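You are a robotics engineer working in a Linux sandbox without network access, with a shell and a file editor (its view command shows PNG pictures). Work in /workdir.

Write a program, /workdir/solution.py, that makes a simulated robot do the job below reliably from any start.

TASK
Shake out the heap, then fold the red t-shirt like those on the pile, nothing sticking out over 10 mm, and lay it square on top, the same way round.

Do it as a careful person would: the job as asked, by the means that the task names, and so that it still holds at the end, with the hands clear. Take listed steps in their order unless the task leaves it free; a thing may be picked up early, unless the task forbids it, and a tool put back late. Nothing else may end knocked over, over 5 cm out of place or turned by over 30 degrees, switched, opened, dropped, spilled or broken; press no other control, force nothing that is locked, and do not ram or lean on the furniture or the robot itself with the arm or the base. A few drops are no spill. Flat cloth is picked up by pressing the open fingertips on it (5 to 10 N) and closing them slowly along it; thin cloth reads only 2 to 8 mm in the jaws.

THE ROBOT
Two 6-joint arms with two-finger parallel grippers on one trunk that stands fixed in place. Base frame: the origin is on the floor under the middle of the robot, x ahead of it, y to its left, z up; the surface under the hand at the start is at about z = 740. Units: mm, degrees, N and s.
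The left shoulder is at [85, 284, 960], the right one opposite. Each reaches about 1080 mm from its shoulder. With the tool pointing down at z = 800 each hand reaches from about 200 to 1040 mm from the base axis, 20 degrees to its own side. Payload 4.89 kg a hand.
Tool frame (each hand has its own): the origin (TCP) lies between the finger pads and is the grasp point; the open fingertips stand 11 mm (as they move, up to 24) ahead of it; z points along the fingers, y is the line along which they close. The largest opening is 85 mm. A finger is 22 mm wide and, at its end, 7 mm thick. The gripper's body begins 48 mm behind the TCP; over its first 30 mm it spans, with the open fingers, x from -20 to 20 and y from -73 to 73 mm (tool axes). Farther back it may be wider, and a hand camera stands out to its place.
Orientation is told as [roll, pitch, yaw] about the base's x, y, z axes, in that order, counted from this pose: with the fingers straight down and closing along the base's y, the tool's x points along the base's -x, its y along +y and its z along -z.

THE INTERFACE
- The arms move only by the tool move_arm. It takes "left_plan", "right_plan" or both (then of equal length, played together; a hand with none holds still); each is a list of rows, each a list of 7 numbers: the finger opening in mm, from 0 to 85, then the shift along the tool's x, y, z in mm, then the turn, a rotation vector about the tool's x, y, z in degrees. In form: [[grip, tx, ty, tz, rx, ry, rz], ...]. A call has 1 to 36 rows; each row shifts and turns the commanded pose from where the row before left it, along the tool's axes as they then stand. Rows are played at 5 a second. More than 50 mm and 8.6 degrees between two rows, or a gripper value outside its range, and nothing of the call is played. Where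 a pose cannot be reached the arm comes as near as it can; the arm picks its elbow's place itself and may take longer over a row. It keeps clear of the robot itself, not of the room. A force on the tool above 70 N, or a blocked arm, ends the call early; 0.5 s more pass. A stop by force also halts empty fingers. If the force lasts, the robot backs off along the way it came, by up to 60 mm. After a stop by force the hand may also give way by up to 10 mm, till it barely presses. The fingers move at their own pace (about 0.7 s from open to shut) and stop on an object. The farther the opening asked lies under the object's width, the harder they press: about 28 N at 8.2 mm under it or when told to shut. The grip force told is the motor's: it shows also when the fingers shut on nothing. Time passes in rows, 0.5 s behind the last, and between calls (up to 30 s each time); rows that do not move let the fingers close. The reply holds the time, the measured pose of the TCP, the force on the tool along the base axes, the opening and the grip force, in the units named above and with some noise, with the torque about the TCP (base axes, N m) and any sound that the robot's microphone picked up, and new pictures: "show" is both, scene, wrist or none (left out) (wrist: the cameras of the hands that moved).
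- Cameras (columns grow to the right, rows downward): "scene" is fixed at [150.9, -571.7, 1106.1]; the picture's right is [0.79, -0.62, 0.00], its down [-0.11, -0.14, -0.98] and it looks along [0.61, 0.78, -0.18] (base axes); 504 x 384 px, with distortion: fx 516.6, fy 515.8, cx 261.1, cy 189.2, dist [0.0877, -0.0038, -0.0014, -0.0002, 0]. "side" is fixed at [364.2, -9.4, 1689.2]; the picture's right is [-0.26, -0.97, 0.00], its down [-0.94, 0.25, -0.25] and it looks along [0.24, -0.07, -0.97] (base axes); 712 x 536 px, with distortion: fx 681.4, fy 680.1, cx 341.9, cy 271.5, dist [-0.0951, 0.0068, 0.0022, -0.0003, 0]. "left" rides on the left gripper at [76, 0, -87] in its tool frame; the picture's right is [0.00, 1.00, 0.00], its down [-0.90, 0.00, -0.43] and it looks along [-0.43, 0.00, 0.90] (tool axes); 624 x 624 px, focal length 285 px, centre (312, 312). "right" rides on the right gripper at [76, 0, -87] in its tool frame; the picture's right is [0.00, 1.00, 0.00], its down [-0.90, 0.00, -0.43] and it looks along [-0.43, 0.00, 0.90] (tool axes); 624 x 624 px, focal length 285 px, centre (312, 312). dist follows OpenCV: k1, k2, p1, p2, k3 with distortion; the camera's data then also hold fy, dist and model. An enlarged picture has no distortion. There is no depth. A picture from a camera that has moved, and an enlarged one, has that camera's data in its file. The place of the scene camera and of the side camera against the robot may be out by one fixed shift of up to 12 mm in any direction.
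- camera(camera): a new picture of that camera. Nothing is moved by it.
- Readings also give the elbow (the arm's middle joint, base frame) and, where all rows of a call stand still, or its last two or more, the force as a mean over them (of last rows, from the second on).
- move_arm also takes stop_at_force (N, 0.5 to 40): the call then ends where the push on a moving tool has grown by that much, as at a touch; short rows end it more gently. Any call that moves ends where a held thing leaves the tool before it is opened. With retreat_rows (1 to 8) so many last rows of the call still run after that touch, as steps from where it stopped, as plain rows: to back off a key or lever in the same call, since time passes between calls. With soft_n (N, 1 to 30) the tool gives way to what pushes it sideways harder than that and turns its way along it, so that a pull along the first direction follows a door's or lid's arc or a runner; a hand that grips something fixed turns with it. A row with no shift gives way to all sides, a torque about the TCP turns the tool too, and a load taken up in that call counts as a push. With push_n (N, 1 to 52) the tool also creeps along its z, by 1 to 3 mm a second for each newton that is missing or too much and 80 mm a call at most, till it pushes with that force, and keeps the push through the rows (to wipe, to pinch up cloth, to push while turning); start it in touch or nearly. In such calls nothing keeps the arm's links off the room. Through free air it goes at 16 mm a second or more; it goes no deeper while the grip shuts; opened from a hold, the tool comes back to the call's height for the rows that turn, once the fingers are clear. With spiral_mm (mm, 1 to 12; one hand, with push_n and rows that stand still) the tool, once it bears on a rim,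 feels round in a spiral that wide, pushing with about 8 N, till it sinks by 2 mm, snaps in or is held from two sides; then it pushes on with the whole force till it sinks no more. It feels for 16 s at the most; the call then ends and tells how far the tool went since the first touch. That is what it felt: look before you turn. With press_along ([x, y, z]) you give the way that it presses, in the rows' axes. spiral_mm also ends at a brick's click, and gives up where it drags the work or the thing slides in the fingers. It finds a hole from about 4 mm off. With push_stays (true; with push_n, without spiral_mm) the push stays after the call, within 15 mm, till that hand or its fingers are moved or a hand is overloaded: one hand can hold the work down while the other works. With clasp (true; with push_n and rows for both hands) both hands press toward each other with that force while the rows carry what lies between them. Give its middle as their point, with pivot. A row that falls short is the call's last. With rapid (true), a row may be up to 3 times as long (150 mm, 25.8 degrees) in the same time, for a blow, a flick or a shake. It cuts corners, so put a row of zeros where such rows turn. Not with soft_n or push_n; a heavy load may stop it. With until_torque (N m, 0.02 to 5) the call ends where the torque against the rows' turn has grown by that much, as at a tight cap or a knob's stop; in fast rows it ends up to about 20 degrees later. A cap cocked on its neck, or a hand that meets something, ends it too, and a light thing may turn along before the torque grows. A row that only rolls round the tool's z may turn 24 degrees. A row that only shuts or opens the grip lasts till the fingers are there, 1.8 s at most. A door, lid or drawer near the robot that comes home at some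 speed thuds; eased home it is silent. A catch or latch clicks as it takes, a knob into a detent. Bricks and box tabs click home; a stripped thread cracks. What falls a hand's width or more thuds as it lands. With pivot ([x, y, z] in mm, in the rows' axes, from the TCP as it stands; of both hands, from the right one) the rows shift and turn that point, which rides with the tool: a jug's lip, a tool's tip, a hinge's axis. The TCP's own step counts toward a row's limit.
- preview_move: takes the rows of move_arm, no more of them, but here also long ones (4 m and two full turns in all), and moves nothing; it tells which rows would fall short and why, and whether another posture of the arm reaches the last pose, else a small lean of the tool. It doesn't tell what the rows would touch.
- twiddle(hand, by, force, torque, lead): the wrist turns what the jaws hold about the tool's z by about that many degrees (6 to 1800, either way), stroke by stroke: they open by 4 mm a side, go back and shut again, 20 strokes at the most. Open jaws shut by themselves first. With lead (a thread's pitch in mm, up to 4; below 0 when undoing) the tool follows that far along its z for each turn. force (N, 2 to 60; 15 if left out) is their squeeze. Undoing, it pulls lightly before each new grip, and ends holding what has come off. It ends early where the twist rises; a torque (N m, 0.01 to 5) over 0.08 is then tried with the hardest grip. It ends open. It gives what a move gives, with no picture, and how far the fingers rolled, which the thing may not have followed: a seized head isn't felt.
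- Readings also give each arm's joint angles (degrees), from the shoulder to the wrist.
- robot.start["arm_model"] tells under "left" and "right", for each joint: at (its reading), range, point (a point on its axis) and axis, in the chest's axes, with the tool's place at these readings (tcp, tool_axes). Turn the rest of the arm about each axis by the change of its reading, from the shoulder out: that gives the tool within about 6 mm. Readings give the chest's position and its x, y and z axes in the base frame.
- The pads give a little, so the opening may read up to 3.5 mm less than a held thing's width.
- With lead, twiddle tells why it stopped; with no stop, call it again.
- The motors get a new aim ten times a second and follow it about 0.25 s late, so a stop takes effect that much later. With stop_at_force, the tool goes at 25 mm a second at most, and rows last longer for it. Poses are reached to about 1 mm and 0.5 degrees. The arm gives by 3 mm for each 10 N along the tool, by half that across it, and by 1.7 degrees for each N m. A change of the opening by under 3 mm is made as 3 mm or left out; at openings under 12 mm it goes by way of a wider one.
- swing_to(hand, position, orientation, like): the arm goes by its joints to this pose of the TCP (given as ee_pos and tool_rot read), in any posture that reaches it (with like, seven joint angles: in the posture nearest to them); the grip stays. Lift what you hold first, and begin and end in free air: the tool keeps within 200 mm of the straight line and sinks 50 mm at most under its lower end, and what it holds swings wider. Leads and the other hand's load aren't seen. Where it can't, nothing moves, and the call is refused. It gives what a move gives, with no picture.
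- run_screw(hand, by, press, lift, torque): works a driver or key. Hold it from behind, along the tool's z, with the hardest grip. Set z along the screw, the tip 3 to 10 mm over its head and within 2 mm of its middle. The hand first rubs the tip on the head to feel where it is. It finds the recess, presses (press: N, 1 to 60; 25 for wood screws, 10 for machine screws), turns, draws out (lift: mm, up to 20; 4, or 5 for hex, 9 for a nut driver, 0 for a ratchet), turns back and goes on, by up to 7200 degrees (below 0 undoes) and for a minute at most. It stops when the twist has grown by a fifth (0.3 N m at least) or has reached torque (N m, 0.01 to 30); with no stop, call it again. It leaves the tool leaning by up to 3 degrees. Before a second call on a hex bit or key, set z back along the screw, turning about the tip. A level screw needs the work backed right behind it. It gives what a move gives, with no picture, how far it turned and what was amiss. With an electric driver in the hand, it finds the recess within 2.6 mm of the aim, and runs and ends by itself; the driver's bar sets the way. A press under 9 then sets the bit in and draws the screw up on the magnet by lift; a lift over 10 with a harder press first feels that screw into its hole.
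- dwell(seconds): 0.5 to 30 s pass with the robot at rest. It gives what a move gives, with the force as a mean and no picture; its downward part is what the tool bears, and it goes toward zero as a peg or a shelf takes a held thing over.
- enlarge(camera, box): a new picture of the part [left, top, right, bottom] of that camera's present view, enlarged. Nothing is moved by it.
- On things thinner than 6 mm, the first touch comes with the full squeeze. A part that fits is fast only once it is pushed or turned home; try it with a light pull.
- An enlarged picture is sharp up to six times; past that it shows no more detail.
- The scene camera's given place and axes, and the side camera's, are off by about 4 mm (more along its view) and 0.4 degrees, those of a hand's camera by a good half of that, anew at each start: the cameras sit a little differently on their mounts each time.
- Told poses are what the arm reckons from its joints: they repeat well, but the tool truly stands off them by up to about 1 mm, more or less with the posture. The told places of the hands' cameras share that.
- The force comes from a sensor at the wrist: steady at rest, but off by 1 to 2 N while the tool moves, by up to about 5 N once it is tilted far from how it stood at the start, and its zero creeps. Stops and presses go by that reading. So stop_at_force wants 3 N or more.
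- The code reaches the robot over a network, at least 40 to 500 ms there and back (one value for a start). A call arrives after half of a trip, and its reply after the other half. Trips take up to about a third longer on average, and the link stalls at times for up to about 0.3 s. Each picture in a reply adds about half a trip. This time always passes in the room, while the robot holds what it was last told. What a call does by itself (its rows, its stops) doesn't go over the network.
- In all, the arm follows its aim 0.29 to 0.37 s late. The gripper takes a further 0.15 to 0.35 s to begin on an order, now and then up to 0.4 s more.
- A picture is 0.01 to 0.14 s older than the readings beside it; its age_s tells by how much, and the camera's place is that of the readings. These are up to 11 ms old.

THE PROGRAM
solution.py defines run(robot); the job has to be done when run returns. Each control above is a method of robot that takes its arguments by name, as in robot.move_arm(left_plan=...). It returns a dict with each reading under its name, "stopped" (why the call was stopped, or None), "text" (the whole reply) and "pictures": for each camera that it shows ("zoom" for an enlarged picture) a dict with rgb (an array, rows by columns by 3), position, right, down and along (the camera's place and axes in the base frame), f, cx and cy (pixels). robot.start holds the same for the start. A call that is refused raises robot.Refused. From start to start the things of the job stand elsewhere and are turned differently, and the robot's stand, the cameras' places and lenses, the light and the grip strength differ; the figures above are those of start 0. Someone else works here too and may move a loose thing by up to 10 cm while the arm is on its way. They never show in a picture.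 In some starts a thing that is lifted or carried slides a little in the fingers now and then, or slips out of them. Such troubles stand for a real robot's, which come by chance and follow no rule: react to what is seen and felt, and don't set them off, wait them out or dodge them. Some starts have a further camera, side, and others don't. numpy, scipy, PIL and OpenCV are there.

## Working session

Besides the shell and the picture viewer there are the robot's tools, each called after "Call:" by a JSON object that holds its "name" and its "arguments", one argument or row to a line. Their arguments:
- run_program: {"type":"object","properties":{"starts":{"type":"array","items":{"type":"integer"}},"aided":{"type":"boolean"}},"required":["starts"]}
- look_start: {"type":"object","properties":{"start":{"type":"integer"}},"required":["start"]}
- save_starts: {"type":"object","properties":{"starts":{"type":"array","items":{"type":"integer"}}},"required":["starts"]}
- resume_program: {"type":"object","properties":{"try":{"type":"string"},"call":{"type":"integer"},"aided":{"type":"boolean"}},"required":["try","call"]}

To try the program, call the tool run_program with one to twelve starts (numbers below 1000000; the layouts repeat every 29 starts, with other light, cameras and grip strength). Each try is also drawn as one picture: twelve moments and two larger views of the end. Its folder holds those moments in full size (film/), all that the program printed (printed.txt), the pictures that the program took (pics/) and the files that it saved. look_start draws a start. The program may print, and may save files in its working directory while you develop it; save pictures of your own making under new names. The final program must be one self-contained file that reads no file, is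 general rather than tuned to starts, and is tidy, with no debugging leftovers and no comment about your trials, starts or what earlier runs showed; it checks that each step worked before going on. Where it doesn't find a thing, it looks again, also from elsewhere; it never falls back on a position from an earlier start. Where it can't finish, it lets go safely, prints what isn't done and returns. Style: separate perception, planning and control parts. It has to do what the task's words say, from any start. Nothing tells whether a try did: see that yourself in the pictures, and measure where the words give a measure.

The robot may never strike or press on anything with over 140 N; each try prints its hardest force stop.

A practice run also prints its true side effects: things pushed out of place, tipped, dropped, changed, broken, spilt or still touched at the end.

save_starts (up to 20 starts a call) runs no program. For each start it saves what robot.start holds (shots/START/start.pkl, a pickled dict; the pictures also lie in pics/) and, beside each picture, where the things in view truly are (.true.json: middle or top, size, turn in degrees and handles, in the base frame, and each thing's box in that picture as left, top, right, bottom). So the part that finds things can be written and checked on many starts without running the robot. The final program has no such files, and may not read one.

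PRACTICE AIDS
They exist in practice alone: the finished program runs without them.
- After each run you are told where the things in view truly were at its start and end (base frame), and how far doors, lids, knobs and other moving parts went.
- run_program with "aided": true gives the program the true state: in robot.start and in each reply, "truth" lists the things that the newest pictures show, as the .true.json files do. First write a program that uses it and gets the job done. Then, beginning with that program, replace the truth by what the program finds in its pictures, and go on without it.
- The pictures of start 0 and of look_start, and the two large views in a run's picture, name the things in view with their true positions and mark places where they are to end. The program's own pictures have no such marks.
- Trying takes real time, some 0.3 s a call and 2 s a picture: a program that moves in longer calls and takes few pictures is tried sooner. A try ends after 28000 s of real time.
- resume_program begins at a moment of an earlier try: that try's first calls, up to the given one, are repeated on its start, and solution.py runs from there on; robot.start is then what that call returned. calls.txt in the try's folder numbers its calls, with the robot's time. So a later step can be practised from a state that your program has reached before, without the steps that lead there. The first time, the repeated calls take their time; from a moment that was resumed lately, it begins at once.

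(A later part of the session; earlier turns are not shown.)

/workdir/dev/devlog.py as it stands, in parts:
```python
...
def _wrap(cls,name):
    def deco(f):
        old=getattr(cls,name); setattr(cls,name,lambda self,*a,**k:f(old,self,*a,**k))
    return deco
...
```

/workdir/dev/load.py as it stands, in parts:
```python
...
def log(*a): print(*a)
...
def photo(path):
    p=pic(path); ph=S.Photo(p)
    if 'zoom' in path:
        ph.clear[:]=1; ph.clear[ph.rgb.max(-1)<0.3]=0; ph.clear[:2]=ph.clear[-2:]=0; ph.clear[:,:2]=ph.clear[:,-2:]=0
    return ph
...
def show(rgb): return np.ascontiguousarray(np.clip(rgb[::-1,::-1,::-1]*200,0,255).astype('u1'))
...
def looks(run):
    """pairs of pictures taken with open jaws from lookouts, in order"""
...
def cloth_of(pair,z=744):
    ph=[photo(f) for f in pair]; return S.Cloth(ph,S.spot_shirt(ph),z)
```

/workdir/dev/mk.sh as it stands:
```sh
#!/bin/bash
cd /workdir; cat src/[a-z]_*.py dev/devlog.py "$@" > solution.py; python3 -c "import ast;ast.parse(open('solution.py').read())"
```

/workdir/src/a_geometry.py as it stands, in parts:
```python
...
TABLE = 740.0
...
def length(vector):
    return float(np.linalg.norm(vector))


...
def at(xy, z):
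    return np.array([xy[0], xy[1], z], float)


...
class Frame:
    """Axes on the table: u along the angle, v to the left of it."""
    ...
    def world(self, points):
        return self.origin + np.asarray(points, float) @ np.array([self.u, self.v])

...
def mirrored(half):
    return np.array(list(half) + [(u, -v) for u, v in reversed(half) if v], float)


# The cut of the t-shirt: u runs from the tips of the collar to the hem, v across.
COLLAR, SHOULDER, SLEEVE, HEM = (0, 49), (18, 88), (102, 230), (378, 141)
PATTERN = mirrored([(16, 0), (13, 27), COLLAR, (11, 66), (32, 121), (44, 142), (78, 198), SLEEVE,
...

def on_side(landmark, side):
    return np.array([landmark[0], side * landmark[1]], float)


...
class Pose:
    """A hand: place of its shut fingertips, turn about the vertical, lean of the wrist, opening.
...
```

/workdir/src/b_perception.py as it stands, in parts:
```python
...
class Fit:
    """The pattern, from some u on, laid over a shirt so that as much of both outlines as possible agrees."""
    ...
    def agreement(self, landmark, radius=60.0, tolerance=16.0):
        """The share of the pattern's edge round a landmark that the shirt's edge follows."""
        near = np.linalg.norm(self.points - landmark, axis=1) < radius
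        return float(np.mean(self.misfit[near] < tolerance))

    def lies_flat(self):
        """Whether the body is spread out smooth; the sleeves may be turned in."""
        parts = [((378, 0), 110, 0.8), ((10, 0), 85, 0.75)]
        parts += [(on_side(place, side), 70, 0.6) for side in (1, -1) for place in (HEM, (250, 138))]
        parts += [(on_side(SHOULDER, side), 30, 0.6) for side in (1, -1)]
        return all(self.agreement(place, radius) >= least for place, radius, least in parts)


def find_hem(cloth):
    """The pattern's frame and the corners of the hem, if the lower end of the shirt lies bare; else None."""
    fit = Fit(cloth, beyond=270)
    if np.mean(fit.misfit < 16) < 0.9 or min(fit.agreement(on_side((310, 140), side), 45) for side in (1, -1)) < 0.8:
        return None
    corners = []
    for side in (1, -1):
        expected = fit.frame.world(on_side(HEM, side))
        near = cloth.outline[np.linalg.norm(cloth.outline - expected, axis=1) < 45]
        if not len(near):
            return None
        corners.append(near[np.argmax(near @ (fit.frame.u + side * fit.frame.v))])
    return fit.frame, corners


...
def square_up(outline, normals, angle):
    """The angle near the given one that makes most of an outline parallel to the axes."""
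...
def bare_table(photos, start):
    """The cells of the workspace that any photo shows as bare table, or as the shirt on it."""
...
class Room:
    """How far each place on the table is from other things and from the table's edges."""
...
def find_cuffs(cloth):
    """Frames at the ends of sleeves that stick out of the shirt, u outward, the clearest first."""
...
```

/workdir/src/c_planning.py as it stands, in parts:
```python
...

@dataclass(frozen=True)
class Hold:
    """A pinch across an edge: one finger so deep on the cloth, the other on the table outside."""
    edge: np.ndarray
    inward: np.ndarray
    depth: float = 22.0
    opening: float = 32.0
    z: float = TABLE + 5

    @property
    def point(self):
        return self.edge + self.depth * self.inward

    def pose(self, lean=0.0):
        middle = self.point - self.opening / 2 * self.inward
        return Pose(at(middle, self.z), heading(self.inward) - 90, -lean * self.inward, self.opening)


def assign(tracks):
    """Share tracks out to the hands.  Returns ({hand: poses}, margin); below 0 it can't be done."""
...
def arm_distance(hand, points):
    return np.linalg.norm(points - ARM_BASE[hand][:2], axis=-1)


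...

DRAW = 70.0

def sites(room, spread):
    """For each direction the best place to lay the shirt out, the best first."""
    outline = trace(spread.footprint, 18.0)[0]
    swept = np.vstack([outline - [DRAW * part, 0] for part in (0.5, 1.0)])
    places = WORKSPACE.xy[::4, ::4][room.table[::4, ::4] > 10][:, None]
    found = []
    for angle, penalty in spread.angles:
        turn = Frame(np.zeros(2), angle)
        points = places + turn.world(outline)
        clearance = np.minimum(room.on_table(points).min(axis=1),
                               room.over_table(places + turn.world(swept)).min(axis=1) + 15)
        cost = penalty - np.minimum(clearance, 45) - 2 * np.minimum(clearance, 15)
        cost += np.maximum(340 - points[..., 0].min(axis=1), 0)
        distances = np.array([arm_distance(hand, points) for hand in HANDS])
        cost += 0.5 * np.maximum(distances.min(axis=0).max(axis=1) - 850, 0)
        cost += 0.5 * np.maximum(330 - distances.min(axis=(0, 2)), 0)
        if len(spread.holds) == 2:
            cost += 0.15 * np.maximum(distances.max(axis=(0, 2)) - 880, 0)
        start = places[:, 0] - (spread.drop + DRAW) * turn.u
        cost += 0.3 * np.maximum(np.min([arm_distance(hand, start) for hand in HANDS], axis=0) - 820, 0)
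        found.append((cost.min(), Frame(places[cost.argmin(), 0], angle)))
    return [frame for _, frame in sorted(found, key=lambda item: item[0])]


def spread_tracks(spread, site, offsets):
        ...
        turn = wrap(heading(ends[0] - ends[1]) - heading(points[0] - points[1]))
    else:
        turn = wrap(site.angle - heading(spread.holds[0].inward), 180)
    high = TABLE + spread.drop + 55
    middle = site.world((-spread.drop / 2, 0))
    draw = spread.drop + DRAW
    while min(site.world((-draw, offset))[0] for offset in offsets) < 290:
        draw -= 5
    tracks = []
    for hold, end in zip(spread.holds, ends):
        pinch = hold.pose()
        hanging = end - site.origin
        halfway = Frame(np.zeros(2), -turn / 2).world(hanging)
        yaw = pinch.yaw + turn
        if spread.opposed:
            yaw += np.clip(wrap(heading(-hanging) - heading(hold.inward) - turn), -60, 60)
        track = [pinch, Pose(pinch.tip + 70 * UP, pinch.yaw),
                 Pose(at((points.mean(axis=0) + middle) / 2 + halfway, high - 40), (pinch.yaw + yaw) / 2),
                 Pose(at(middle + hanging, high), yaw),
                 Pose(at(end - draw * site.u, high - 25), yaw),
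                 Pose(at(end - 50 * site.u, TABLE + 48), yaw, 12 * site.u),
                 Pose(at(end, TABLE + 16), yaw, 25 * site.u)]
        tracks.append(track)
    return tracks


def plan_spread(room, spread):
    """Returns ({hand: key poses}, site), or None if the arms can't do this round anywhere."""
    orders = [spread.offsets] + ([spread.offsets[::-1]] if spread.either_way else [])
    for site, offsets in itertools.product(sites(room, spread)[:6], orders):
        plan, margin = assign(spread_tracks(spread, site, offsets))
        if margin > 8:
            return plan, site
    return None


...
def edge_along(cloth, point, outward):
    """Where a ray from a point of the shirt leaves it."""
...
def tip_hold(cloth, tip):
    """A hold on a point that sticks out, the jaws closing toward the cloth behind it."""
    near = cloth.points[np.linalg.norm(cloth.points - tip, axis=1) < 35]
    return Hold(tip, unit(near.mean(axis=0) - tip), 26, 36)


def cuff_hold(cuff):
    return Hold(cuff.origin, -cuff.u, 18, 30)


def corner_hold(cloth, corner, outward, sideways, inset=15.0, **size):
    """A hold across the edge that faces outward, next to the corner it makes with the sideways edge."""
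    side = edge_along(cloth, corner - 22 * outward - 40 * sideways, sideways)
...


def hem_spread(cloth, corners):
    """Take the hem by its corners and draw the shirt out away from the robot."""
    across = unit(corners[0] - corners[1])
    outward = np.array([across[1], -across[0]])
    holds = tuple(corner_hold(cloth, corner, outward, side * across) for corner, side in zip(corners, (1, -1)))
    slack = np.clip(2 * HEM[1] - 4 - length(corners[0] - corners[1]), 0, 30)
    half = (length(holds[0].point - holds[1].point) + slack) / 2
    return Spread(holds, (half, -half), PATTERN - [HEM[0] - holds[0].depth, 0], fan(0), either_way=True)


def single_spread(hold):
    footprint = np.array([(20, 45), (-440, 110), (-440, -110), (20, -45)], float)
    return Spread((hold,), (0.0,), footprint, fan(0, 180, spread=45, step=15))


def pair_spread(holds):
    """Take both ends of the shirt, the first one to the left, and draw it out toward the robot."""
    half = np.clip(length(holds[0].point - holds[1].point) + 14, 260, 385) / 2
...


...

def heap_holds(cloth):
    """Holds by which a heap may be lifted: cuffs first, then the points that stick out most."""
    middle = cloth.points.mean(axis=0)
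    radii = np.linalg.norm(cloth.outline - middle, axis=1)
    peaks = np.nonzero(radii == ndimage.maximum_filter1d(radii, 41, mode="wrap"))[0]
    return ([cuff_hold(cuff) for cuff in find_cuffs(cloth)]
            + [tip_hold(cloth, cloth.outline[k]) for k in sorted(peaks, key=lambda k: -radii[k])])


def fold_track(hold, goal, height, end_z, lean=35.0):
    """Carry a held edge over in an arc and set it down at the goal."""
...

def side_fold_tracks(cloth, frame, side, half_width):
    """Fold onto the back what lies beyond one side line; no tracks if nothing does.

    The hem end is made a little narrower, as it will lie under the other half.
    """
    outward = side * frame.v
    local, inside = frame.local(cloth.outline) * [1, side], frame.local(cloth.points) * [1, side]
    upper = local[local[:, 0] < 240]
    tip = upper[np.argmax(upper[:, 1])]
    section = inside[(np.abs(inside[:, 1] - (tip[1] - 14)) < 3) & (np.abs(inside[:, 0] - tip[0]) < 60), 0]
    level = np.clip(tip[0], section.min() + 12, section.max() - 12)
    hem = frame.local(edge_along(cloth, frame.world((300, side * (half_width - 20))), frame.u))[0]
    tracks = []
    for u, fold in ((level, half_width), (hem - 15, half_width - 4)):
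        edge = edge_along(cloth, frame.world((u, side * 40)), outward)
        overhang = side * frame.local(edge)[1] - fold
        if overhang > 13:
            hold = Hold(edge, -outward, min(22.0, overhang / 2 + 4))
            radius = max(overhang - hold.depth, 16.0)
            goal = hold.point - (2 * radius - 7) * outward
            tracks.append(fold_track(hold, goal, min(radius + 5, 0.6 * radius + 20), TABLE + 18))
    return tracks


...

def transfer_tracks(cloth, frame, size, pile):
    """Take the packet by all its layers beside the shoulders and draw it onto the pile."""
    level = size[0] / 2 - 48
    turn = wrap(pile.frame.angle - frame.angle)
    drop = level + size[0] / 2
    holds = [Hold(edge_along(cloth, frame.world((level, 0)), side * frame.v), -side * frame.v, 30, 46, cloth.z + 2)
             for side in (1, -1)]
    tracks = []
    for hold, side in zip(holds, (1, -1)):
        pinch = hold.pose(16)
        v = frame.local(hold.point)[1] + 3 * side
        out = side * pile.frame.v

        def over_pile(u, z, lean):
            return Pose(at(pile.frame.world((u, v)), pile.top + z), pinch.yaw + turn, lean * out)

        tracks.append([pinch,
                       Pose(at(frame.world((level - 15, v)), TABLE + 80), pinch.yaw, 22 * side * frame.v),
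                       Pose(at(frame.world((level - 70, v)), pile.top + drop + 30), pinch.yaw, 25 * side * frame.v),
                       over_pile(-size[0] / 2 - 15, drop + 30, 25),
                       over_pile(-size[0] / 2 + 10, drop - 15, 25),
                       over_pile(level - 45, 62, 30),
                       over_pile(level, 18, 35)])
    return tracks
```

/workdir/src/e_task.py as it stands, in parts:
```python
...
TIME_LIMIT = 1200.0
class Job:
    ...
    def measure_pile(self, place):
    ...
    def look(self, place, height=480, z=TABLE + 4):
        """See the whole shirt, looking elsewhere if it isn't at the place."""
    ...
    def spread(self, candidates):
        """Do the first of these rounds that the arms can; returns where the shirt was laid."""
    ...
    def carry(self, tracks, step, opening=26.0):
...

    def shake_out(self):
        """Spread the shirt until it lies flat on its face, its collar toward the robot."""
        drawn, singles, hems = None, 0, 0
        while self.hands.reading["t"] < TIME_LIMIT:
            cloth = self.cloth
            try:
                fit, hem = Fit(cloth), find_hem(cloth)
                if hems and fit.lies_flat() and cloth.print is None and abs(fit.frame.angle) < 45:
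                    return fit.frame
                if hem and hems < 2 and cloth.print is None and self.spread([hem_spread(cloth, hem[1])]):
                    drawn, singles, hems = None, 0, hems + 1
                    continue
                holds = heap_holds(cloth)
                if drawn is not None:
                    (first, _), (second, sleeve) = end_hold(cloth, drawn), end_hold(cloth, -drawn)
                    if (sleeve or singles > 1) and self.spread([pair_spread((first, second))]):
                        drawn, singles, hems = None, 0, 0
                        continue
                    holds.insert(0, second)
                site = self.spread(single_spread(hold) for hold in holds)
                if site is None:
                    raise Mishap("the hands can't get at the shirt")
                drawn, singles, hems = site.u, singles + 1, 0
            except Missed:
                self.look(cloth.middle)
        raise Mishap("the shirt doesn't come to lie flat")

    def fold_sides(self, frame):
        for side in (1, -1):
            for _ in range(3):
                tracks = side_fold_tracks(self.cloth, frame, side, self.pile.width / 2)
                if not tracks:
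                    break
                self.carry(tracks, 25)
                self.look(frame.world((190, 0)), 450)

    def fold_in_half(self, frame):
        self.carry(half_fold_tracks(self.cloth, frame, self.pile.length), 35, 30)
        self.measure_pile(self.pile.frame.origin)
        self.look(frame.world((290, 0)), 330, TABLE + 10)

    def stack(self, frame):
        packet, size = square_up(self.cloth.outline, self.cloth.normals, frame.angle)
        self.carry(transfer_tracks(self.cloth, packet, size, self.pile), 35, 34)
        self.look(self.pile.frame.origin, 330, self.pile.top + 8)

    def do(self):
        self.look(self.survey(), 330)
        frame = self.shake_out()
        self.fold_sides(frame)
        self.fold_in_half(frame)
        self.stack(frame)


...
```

```bash
cd /workdir; python3 - <<'E'
s=open('src/a_geometry.py').read()
old=s[s.index("COLLAR, SHOULDER, SLEEVE, HEM ="):s.index("def on_side")]
s=s.replace(old,'''COLLAR, SHOULDER, SLEEVE, HEM = (0, 46), (22, 88), (104, 232), (388, 145)
PATTERN = mirrored([(11, 0), (8, 27), COLLAR, (12, 66), (36, 121), (46, 142), (80, 198), SLEEVE,
                    (177, 184), (166, 147), HEM])


''')
open('src/a_geometry.py','w').write(s)

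s=open('src/b_perception.py').read()
s=s.replace("((378, 0), 110, 0.8)","((HEM[0], 0), 110, 0.8)").replace("(250, 138))]","(260, HEM[1]))]").replace("on_side((310, 140), side)","on_side((320, HEM[1]), side)").replace("beyond=270","beyond=280")
s=s.replace('''@dataclass(frozen=True)
class Pile:''','''def centre_on_collar(cloth, frame):
    """The frame shifted so that its origin lies between the tips of the collar; None if they don't show."""
    for _ in range(2):
        local, tips = frame.local(cloth.outline), []
        for side in (1, -1):
            near = local[(np.abs(local[:, 0]) < 45) & (np.abs(local[:, 1] - side * COLLAR[1]) < 32)]
            if len(near) < 10:
                return None
            tips.append(np.average(near, axis=0, weights=np.exp((near[:, 0].min() - near[:, 0]) / 1.5)))
        frame = Frame(frame.world(np.mean(tips, axis=0)), frame.angle)
    return frame if abs(length(tips[0] - tips[1]) - 2 * COLLAR[1]) < 25 else None


@dataclass(frozen=True)
class Pile:''')
s=s.replace('''    def lies_flat(self):''','''    def shows_yoke(self):
        """Whether the collar and both shoulders lie spread out."""
        return self.agreement((10, 0), 85) > 0.8 and min(self.agreement(on_side((36, 121), side), 35) for side in (1, -1)) > 0.7

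    def lies_flat(self):''')
open('src/b_perception.py','w').write(s)

s=open('src/c_planning.py').read()
s=s.replace('''    def pose(self, lean=0.0):''','''    @property
    def drag(self):
        """How the closing fingers draw the whole shirt along."""
        return (2 - self.opening / 2) * self.inward

    def pose(self, lean=0.0):''')
s=s.replace("DRAW = 70.0","DRAW = 100.0")
old=s[s.index("    tracks = []\n    for hold, end in zip(spread.holds, ends):"):s.index("def plan_spread")]
new=old.replace('''                 Pose(at(end - draw * site.u, high - 25), yaw),
''','''                 Pose(at(end - draw * site.u, TABLE + spread.drop + 12), yaw),
                 Pose(at(end - (spread.drop - 65) * site.u, TABLE + spread.drop - 65), yaw),
''').replace("end - 50 * site.u, TABLE + 48","end - 45 * site.u, TABLE + 48")
s=s.replace(old,new)
s=s.replace("(-440, 110), (-440, -110)","(-425, 110), (-425, -110)")
s=s.replace("np.clip(2 * HEM[1] - 4 - length","np.clip(2 * HEM[1] - 6 - length")
s=s.replace('''def heap_holds(cloth):''','''def sleeve_holds(fit):
    """Holds on the sleeves of a shirt whose yoke lies open: the wearer's right one first."""
    cloth, holds = fit.cloth, []
    for side in (1, -1) if cloth.print is None else (-1, 1):
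        expected = fit.frame.world(on_side((140, 208), side))
        cuffs = [cuff for cuff in find_cuffs(cloth) if length(cuff.origin - expected) < 60]
        near = cloth.outline[np.linalg.norm(cloth.outline - expected, axis=1) < 100]
        if not len(near):
            return None
        tip = near[np.argmax(near @ (0.5 * fit.frame.u + side * fit.frame.v))]
        holds.append(cuff_hold(cuffs[0]) if cuffs else tip_hold(cloth, tip))
    return holds


def heap_holds(cloth):''')
old=s[s.index("def side_fold_tracks("):s.index("def transfer_tracks")]
new='''VARIANT = dict(hinge=168, lean=35, edge=False)


def side_fold_tracks(cloth, frame, side, half_width):
    """Fold one side onto the back, the sleeve turned back on it.

    The hem end is made narrower, as it will lie under the other half.
    """
    outward = side * frame.v
    hem = frame.local(edge_along(cloth, frame.world((300, side * 110)), frame.u))[0]
    sleeve = side * frame.local(edge_along(cloth, frame.world((82, 0)), outward))[1]
    holds = [Hold(frame.world((82, side * min(VARIANT["hinge"] + 14, sleeve + 8))), -outward, 28, 28),
             Hold(edge_along(cloth, frame.world((hem - 16, 0)), outward), -outward, 19, 28)]
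    if VARIANT["edge"]:
        holds[0] = Hold(edge_along(cloth, frame.world((100, 0)), outward), -outward, 15, 24)
    tracks = []
    for hold, fold, z in zip(holds, (half_width + 1, half_width - 8), (TABLE + 21, TABLE + 17)):
        radius = side * frame.local(hold.point)[1] - fold
        goal = hold.point + hold.drag - (2 * radius - 5) * outward
        tracks.append(fold_track(hold, goal, min(radius + 5, 0.6 * radius + 20), z, VARIANT["lean"]))
    return tracks


def half_fold_tracks(cloth, frame):
    """Bring the shoulders over to the hem, so that the front lies on top and hides the rest."""
    hem = max(frame.local(edge_along(cloth, frame.world((300, v)), frame.u))[0] for v in (-60, 0, 60))
    sides = [frame.local(edge_along(cloth, frame.world((hem - 40, 0)), side * frame.v))[1] for side in (1, -1)]
    holds = [corner_hold(cloth, frame.world(on_side(SHOULDER, side)), -frame.u, side * frame.v, 18, depth=24, opening=34)
             for side in (1, -1)]
    held = frame.local([hold.point for hold in holds])
    shift = np.mean(sides) - held[:, 1].mean()
    return [fold_track(hold, frame.world((hem + SHOULDER[0] + 2 - u, v + shift)) + hold.drag, 115, TABLE + 26, VARIANT["lean"])
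            for hold, (u, v) in zip(holds, held)]


'''
s=s.replace(old,new)
s=s.replace("-side * frame.v, 30, 46, cloth.z + 2)","-side * frame.v, 30, 46, cloth.z - 6)")
open('src/c_planning.py','w').write(s)

s=open('src/e_task.py').read()
s=s.replace('''                holds = heap_holds(cloth)
                if drawn is not None:''','''                holds = heap_holds(cloth)
                sleeves = sleeve_holds(fit) if drawn is None and fit.shows_yoke() else None
                if sleeves:
                    if yokes < 1 and self.spread([pair_spread(sleeves)]):
                        singles, hems, yokes = 0, 0, yokes + 1
                        continue
                    holds.insert(0, sleeves[0])
                if drawn is not None:''')
s=s.replace("drawn, singles, hems = None, 0, 0\n        while","drawn, singles, hems, yokes = None, 0, 0, 0\n        while")
s=s.replace("drawn, singles, hems = site.u, singles + 1, 0","drawn, singles, hems, yokes = site.u, singles + 1, 0, 0")
old=s[s.index("    def fold_sides"):s.index("    def stack")]
new='''    def fold_sides(self, frame):
        for side in (1, -1):
            frame = centre_on_collar(self.cloth, frame)
            self.carry(side_fold_tracks(self.cloth, frame, side, self.pile.width / 2 + 2), 25, 22)
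            self.look(frame.world((190, 0)), 450)
        return centre_on_collar(self.cloth, frame)

    def fold_in_half(self, frame):
        self.carry(half_fold_tracks(self.cloth, frame), 35, 26)
        self.measure_pile(self.pile.frame.origin)
        self.look(frame.world((290, 0)), 330, TABLE + 14)

'''
s=s.replace(old,new).replace("        self.fold_sides(frame)\n","        frame = self.fold_sides(frame)\n")
open('src/e_task.py','w').write(s)
E
cat > dev/e10.py <<'E'
SHOWN[0]='scene'; TIME_LIMIT=135
@_wrap(Job,'fold_sides')
def _(old,s,frame):
    y=s.pile.frame.origin[1]
    VARIANT.update(min([(-205,dict(lean=35)),(-135,dict(lean=55)),(-255,dict(lean=55,edge=True)),(-187,dict(lean=45,hinge=180))],key=lambda k:abs(k[0]-y))[1]); log(VARIANT)
    f=old(s,frame); P=f.local(s.cloth.outline)
    for sd in (1,-1): log('WIDTH',[int((sd*P[abs(P[:,0]-u)<4,1]).max()) for u in (28,45,70,100,130,160,200,240,280,320,360)],P[:,0].max().round())
    s.hands.robot.camera(camera='scene'); return f
@_wrap(Job,'stack')
def _(old,s,frame):
    log('PACKET',square_up(s.cloth.outline,s.cloth.normals,frame.angle)); old(s,frame); P=s.pile.frame.local(s.cloth.outline); log('FINAL',P.min(0).round(),P.max(0).round()); s.hands.robot.camera(camera='scene')
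E
bash dev/mk.sh dev/e10.py; cat > dev/t12.py <<'E'
import sys,time; sys.path.insert(0,'dev')
from load import *
np.set_printoptions(precision=0,suppress=True)
L=looks('017_start21')
for k,p in enumerate(L):
    try: cl=cloth_of(p)
    except Exception as e: continue
    fit=S.Fit(cl); print(k,cl.area,fit.lies_flat(),fit.shows_yoke(),S.find_hem(cl) is not None,fit.shows_yoke() and [h.edge for h in S.sleeve_holds(fit)])
cl=cloth_of(L[-6]); fr=S.centre_on_collar(cl,S.Fit(cl).frame); print(fr)
for lean in (35,55):
    S.VARIANT['lean']=lean; print([S.assign(S.side_fold_tracks(cl,fr,s,89))[1] for s in (1,-1)])
    c2=cloth_of(L[-4]); f2=S.centre_on_collar(c2,fr); print(f2,S.assign(S.half_fold_tracks(c2,f2))[1])
ph=[photo(f) for f in L[2]]; room=S.Room(S.bare_table([photo(f) for f in sorted(glob.glob('runs/017_start21/pics/00[123]_[lr]*.png'))],np.array([660,40])))
cl=cloth_of(L[1]); print(S.plan_spread(room,S.single_spread(S.heap_holds(cl)[0]))[1])
E
python3 dev/t12.py
```

```text
0 30757.0 False False False False
1 30264.0 False False False False
2 47294.0 False False False False
3 46514.0 False False False False
4 51008.0 False False False False
5 50799.0 False False False False
6 50451.0 False False False False
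7 87086.0 False True False [array([644.,  -0.]), array([377., 319.])]
8 44123.0 False False False False
9 46384.0 False False False False
10 75056.0 False False False False
11 55406.0 False False False False
12 79698.0 False False True False
13 115370.0 True True True [array([528., 271.]), array([463., -97.])]
14 89485.0 False False False False
15 67984.0 False False False False
16 35169.0 False False False False
17 36614.0 False False False False
18 44458.0 False False False False
Frame(origin=array([340., 106.]), angle=np.float64(-9.400617057186167))
[118.01411350218592, 101.07826969662477]
Frame(origin=array([345., 105.]), angle=np.float64(-9.400617057186167)) 59.00171870558307
[np.float64(110.9306084619243), 71.37780419447964]
Frame(origin=array([345., 105.]), angle=np.float64(-9.400617057186167)) 59.00267861470664
Frame(origin=array([768.,  16.]), angle=0)
```

```bash
cd /workdir; python3 - <<'E'
s=open('src/c_planning.py').read()
s=s.replace('''        cost += 0.3 * np.maximum(np.min([arm_distance(hand, start)''','''        cost += 0.4 * np.maximum(275 - start[:, 0], 0)
        cost += 0.3 * np.maximum(np.min([arm_distance(hand, start)''')
open('src/c_planning.py','w').write(s)
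E
python3 dev/t12.py | tail -1; bash dev/mk.sh dev/e10.py
```

```text
Frame(origin=array([800.,  96.]), angle=0)
```

Call:
{"name": "run_program", "arguments": {
  "starts": [0,4,9,22]
}}

```text
start 0: the program crashed; ended at 148 s after 52 calls; force stops 0; side effects: none; picture: runs/018_start0/film.png
truly, at the start (base frame, mm): patched red t-shirt middle [722.0, 109.0, 763.0], its own corners (two of the hem, then the upper outer ends) [[643.0, 63.0, 742.0], [728.0, 29.0, 755.0], [802.0, 42.0, 751.0], [658.0, 195.0, 741.0]], the middle of its top edge [835.0, 109.0, 755.0], 24% lying open; short divider middle [545.0, 383.0, 757.0], turned -180.0 degrees; long divider middle [545.0, 418.0, 757.0], turned -180.0 degrees; short divider middle [545.0, 453.0, 757.0], turned -180.0 degrees; divider holder middle [545.0, 453.0, 746.0], turned -90.0 degrees; long divider middle [545.0, 488.0, 757.0], turned -180.0 degrees; folded yellow t-shirt middle [618.0, -203.0, 770.0], turned -73.0 degrees; short divider middle [545.0, 523.0, 757.0], turned -180.0 degrees; green button tube middle [398.0, 487.0, 762.0], turned -90.0 degrees; folded blue t-shirt middle [621.0, -193.0, 750.0], turned -76.0 degrees; pink chalk shaker middle [332.0, 450.0, 760.0], turned -90.0 degrees; blue darning wool middle [332.0, 525.0, 761.0], turned -90.0 degrees; number four slice middle [605.0, -500.0, 749.0], turned -180.0 degrees
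truly, at the end (base frame, mm): patched red t-shirt middle [511.0, 106.0, 747.0], its own corners (two of the hem, then the upper outer ends) [[698.0, 145.0, 753.0], [710.0, 57.0, 751.0], [405.0, 52.0, 761.0], [425.0, 160.0, 754.0]], the middle of its top edge [340.0, 101.0, 742.0], 56% lying open; pink chalk shaker middle [332.0, 450.0, 760.0], turned -90.0 degrees; short divider middle [545.0, 383.0, 757.0], turned -180.0 degrees; long divider middle [545.0, 418.0, 757.0], turned -180.0 degrees; green button tube middle [398.0, 487.0, 762.0], turned -90.0 degrees; short divider middle [545.0, 453.0, 757.0], turned -180.0 degrees; divider holder middle [545.0, 453.0, 746.0], turned -90.0 degrees; folded yellow t-shirt middle [618.0, -203.0, 770.0], turned -73.0 degrees; folded blue t-shirt middle [621.0, -193.0, 750.0], turned -76.0 degrees; long divider middle [545.0, 488.0, 757.0], turned -180.0 degrees
Traceback (most recent call last):
  File "solution.py", line 1266, in run
    Job(robot).do()
    ~~~~~~~~~~~~~^^
  File "solution.py", line 1261, in do
    self.fold_in_half(frame)
    ~~~~~~~~~~~~~~~~~^^^^^^^
  File "solution.py", line 1248, in fold_in_half
    self.carry(half_fold_tracks(self.cloth, frame), 35, 26)
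    ~~~~~~~~~~^^^^^^^^^^^^^^^^^^^^^^^^^^^^^^^^^^^^^^^^^^^^^
  File "solution.py", line 1205, in carry
    self.hands.carry(plan, step, opening)
    ~~~~~~~~~~~~~~~~^^^^^^^^^^^^^^^^^^^^^
  File "solution.py", line 1096, in carry
    self.pinch({hand: poses[0] for hand, poses in plan.items()})
    ~~~~~~~~~~^^^^^^^^^^^^^^^^^^^^^^^^^^^^^^^^^^^^^^^^^^^^^^^^^^
  File "solution.py", line 1078, in pinch
    raise Missed("the fingers shut on nothing")
<run_path>.Missed: the fingers shut on nothing

start 4: the program crashed; ended at 136 s after 43 calls; force stops 0; side effects: none; picture: runs/018_start4/film.png
truly, at the start (base frame, mm): patched red t-shirt middle [653.0, 1.0, 763.0], its own corners (two of the hem, then the upper outer ends) [[562.0, 13.0, 742.0], [608.0, -66.0, 755.0], [675.0, -100.0, 751.0], [654.0, 109.0, 741.0]], the middle of its top edge [742.0, -67.0, 755.0], 24% lying open; folded yellow t-shirt middle [566.0, -255.0, 770.0], turned -125.0 degrees; folded blue t-shirt middle [567.0, -251.0, 750.0], turned -128.0 degrees; short divider middle [495.0, 283.0, 757.0], turned -180.0 degrees; long divider middle [495.0, 318.0, 757.0], turned -180.0 degrees; short divider middle [495.0, 353.0, 757.0], turned -180.0 degrees; divider holder middle [495.0, 353.0, 746.0], turned -90.0 degrees; number two slice middle [675.0, -601.0, 749.0], turned -180.0 degrees; long divider middle [495.0, 388.0, 757.0], turned -180.0 degrees; hem plate middle [778.0, -610.0, 744.0], turned 90.0 degrees; short divider middle [495.0, 423.0, 757.0], turned -180.0 degrees; number four slice middle [555.0, -599.0, 749.0], turned -180.0 degrees; green button tube middle [348.0, 388.0, 762.0], turned -90.0 degrees; number eight slice middle [675.0, -683.0, 749.0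], turned -180.0 degrees; turned stem middle [770.0, -695.0, 756.0], turned 90.0 degrees
truly, at the end (base frame, mm): patched red t-shirt middle [556.0, 6.0, 745.0], its own corners (two of the hem, then the upper outer ends) [[718.0, 183.0, 742.0], [775.0, -106.0, 751.0], [499.0, -144.0, 741.0], [456.0, 135.0, 741.0]], the middle of its top edge [383.0, -21.0, 742.0], 89% lying open; folded yellow t-shirt middle [566.0, -255.0, 770.0], turned -125.0 degrees; folded blue t-shirt middle [567.0, -251.0, 750.0], turned -128.0 degrees; short divider middle [495.0, 283.0, 757.0], turned -180.0 degrees; long divider middle [495.0, 318.0, 757.0], turned -180.0 degrees; short divider middle [495.0, 353.0, 757.0], turned -180.0 degrees
Traceback (most recent call last):
  File "solution.py", line 1266, in run
    Job(robot).do()
    ~~~~~~~~~~~~~^^
  File "solution.py", line 1259, in do
    frame = self.shake_out()
  File "solution.py", line 1238, in shake_out
    raise Mishap("the shirt doesn't come to lie flat")
<run_path>.Mishap: the shirt doesn't come to lie flat

start 9: the program ran to its end; ended at 191 s after 63 calls; force stops 0; side effects: none; picture: runs/018_start9/film.png
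truly, at the start (base frame, mm): patched red t-shirt middle [677.0, 174.0, 763.0], its own corners (two of the hem, then the upper outer ends) [[599.0, 127.0, 742.0], [685.0, 94.0, 755.0], [758.0, 108.0, 751.0], [612.0, 259.0, 741.0]], the middle of its top edge [790.0, 176.0, 755.0], 24% lying open; short divider middle [545.0, 483.0, 757.0], turned -180.0 degrees; long divider middle [545.0, 518.0, 757.0], turned -180.0 degrees; folded yellow t-shirt middle [617.0, -132.0, 770.0], turned -73.0 degrees; short divider middle [545.0, 553.0, 757.0], turned -180.0 degrees; divider holder middle [545.0, 553.0, 746.0], turned -90.0 degrees; folded blue t-shirt middle [620.0, -122.0, 750.0], turned -76.0 degrees; long divider middle [545.0, 588.0, 757.0], turned -180.0 degrees; short divider middle [545.0, 623.0, 757.0], turned -180.0 degrees; green button tube middle [398.0, 587.0, 762.0], turned -90.0 degrees; pink chalk shaker middle [332.0, 550.0, 760.0], turned -90.0 degrees; blue darning wool middle [332.0, 625.0, 761.0], turned -90.0 degrees
truly, at the end (base frame, mm): patched red t-shirt middle [602.0, -138.0, 794.0], its own corners (two of the hem, then the upper outer ends) [[688.0, -82.0, 792.0], [709.0, -168.0, 792.0], [594.0, -210.0, 788.0], [551.0, -64.0, 791.0]], the middle of its top edge [691.0, -108.0, 788.0], 30% lying open; folded yellow t-shirt middle [617.0, -132.0, 770.0], turned -73.0 degrees; folded blue t-shirt middle [620.0, -122.0, 750.0], turned -76.0 degrees; number two slice middle [725.0, -401.0, 749.0], turned -180.0 degrees; number four slice middle [605.0, -400.0, 749.0], turned -180.0 degrees; hem plate middle [828.0, -410.0, 744.0], turned 90.0 degrees; number eight slice middle [725.0, -483.0, 749.0], turned -180.0 degrees; number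 three slice middle [605.0, -486.0, 749.0], turned -180.0 degrees; turned stem middle [820.0, -495.0, 756.0], turned 90.0 degrees; number nine slice middle [771.0, -600.0, 749.0], turned -90.0 degrees

start 22: the program crashed; ended at 142 s after 52 calls; force stops 0; side effects: none; picture: runs/018_start22/film.png
truly, at the start (base frame, mm): patched red t-shirt middle [667.0, 97.0, 763.0], its own corners (two of the hem, then the upper outer ends) [[581.0, 69.0, 742.0], [657.0, 17.0, 755.0], [732.0, 15.0, 751.0], [623.0, 195.0, 741.0]], the middle of its top edge [778.0, 74.0, 755.0], 24% lying open; folded yellow t-shirt middle [542.0, -186.0, 770.0], turned -72.0 degrees; folded blue t-shirt middle [545.0, -176.0, 750.0], turned -75.0 degrees; short divider middle [495.0, 433.0, 757.0], turned -180.0 degrees; long divider middle [495.0, 468.0, 757.0], turned -180.0 degrees; short divider middle [495.0, 503.0, 757.0], turned -180.0 degrees; long divider middle [495.0, 538.0, 757.0], turned -180.0 degrees; divider holder middle [495.0, 503.0, 746.0], turned -90.0 degrees; short divider middle [495.0, 573.0, 757.0], turned -180.0 degrees; green button tube middle [348.0, 538.0, 762.0], turned -90.0 degrees; number two slice middle [675.0, -451.0, 749.0], turned -180.0 degrees; number four slice middle [555.0, -449.0, 749.0], turned -180.0 degrees; leaflet middle [748.0, 725.0, 873.0], turned -90.0 degrees; pink chalk shaker middle [282.0, 500.0, 760.0], turned -90.0 degrees; blue darning wool middle [282.0, 575.0, 761.0], turned -90.0 degrees; hem plate middle [778.0, -460.0, 744.0], turned 90.0 degrees
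truly, at the end (base frame, mm): patched red t-shirt middle [536.0, 118.0, 747.0], its own corners (two of the hem, then the upper outer ends) [[727.0, 116.0, 755.0], [712.0, 46.0, 756.0], [429.0, 66.0, 760.0], [466.0, 162.0, 760.0]], the middle of its top edge [367.0, 148.0, 742.0], 56% lying open; short divider middle [495.0, 433.0, 757.0], turned -180.0 degrees; long divider middle [495.0, 468.0, 757.0], turned -180.0 degrees; short divider middle [495.0, 503.0, 757.0], turned -180.0 degrees; divider holder middle [495.0, 503.0, 746.0], turned -90.0 degrees; pink chalk shaker middle [282.0, 500.0, 760.0], turned -90.0 degrees; folded yellow t-shirt middle [542.0, -186.0, 770.0], turned -72.0 degrees; folded blue t-shirt middle [545.0, -176.0, 750.0], turned -75.0 degrees; green button tube middle [348.0, 538.0, 762.0], turned -90.0 degrees; long divider middle [495.0, 538.0, 757.0], turned -180.0 degrees; short divider middle [495.0, 573.0, 757.0], turned -180.0 degrees; blue darning wool middle [282.0, 575.0, 761.0], turned -90.0 degrees
Traceback (most recent call last):
  File "solution.py", line 1266, in run
    Job(robot).do()
    ~~~~~~~~~~~~~^^
  File "solution.py", line 1261, in do
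    self.fold_in_half(frame)
    ~~~~~~~~~~~~~~~~~^^^^^^^
  File "solution.py", line 1248, in fold_in_half
    self.carry(half_fold_tracks(self.cloth, frame), 35, 26)
    ~~~~~~~~~~^^^^^^^^^^^^^^^^^^^^^^^^^^^^^^^^^^^^^^^^^^^^^
  File "solution.py", line 1205, in carry
    self.hands.carry(plan, step, opening)
    ~~~~~~~~~~~~~~~~^^^^^^^^^^^^^^^^^^^^^
  File "solution.py", line 1096, in carry
    self.pinch({hand: poses[0] for hand, poses in plan.items()})
    ~~~~~~~~~~^^^^^^^^^^^^^^^^^^^^^^^^^^^^^^^^^^^^^^^^^^^^^^^^^^
  File "solution.py", line 1078, in pinch
    raise Missed("the fingers shut on nothing")
<run_path>.Missed: the fingers shut on nothing
```

```bash
cd /workdir; ls; wc -l src/*.py dev/*.py; ls runs | tail -20
```

```text
dev
pics
runs
shots
solution.py
src
start0
   216 src/a_geometry.py
   408 src/b_perception.py
   319 src/c_planning.py
   176 src/d_control.py
   147 src/e_task.py
    18 dev/cam.py
    32 dev/common.py
    15 dev/crop.py
    44 dev/devlog.py
    15 dev/e1.py
    11 dev/e10.py
    21 dev/e2.py
    42 dev/e3.py
    17 dev/e4.py
    23 dev/e5.py
    28 dev/e6.py
    17 dev/e7.py
    50 dev/e8.py
    17 dev/e9.py
    79 dev/lib.py
   134 dev/lib2.py
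    36 dev/load.py
     9 dev/mont.py
    19 dev/orth.py
    20 dev/ov.py
     2 dev/starts.py
    13 dev/t1.py
    11 dev/t10.py
    17 dev/t11.py
    14 dev/t12.py
     9 dev/t13.py
    18 dev/t2.py
    19 dev/t3.py
    10 dev/t4.py
    12 dev/t5.py
    24 dev/t6.py
    12 dev/t7.py
    21 dev/t8.py
    10 dev/t9.py
  2105 total
011_start0
011_start22
011_start4
011_start9
012_start21
013_start0
013_start22
013_start4
013_start9
014_start0
015_start9
016_start22
017_start0
017_start21
017_start4
017_start9
018_start0
018_start22
018_start4
018_start9
```

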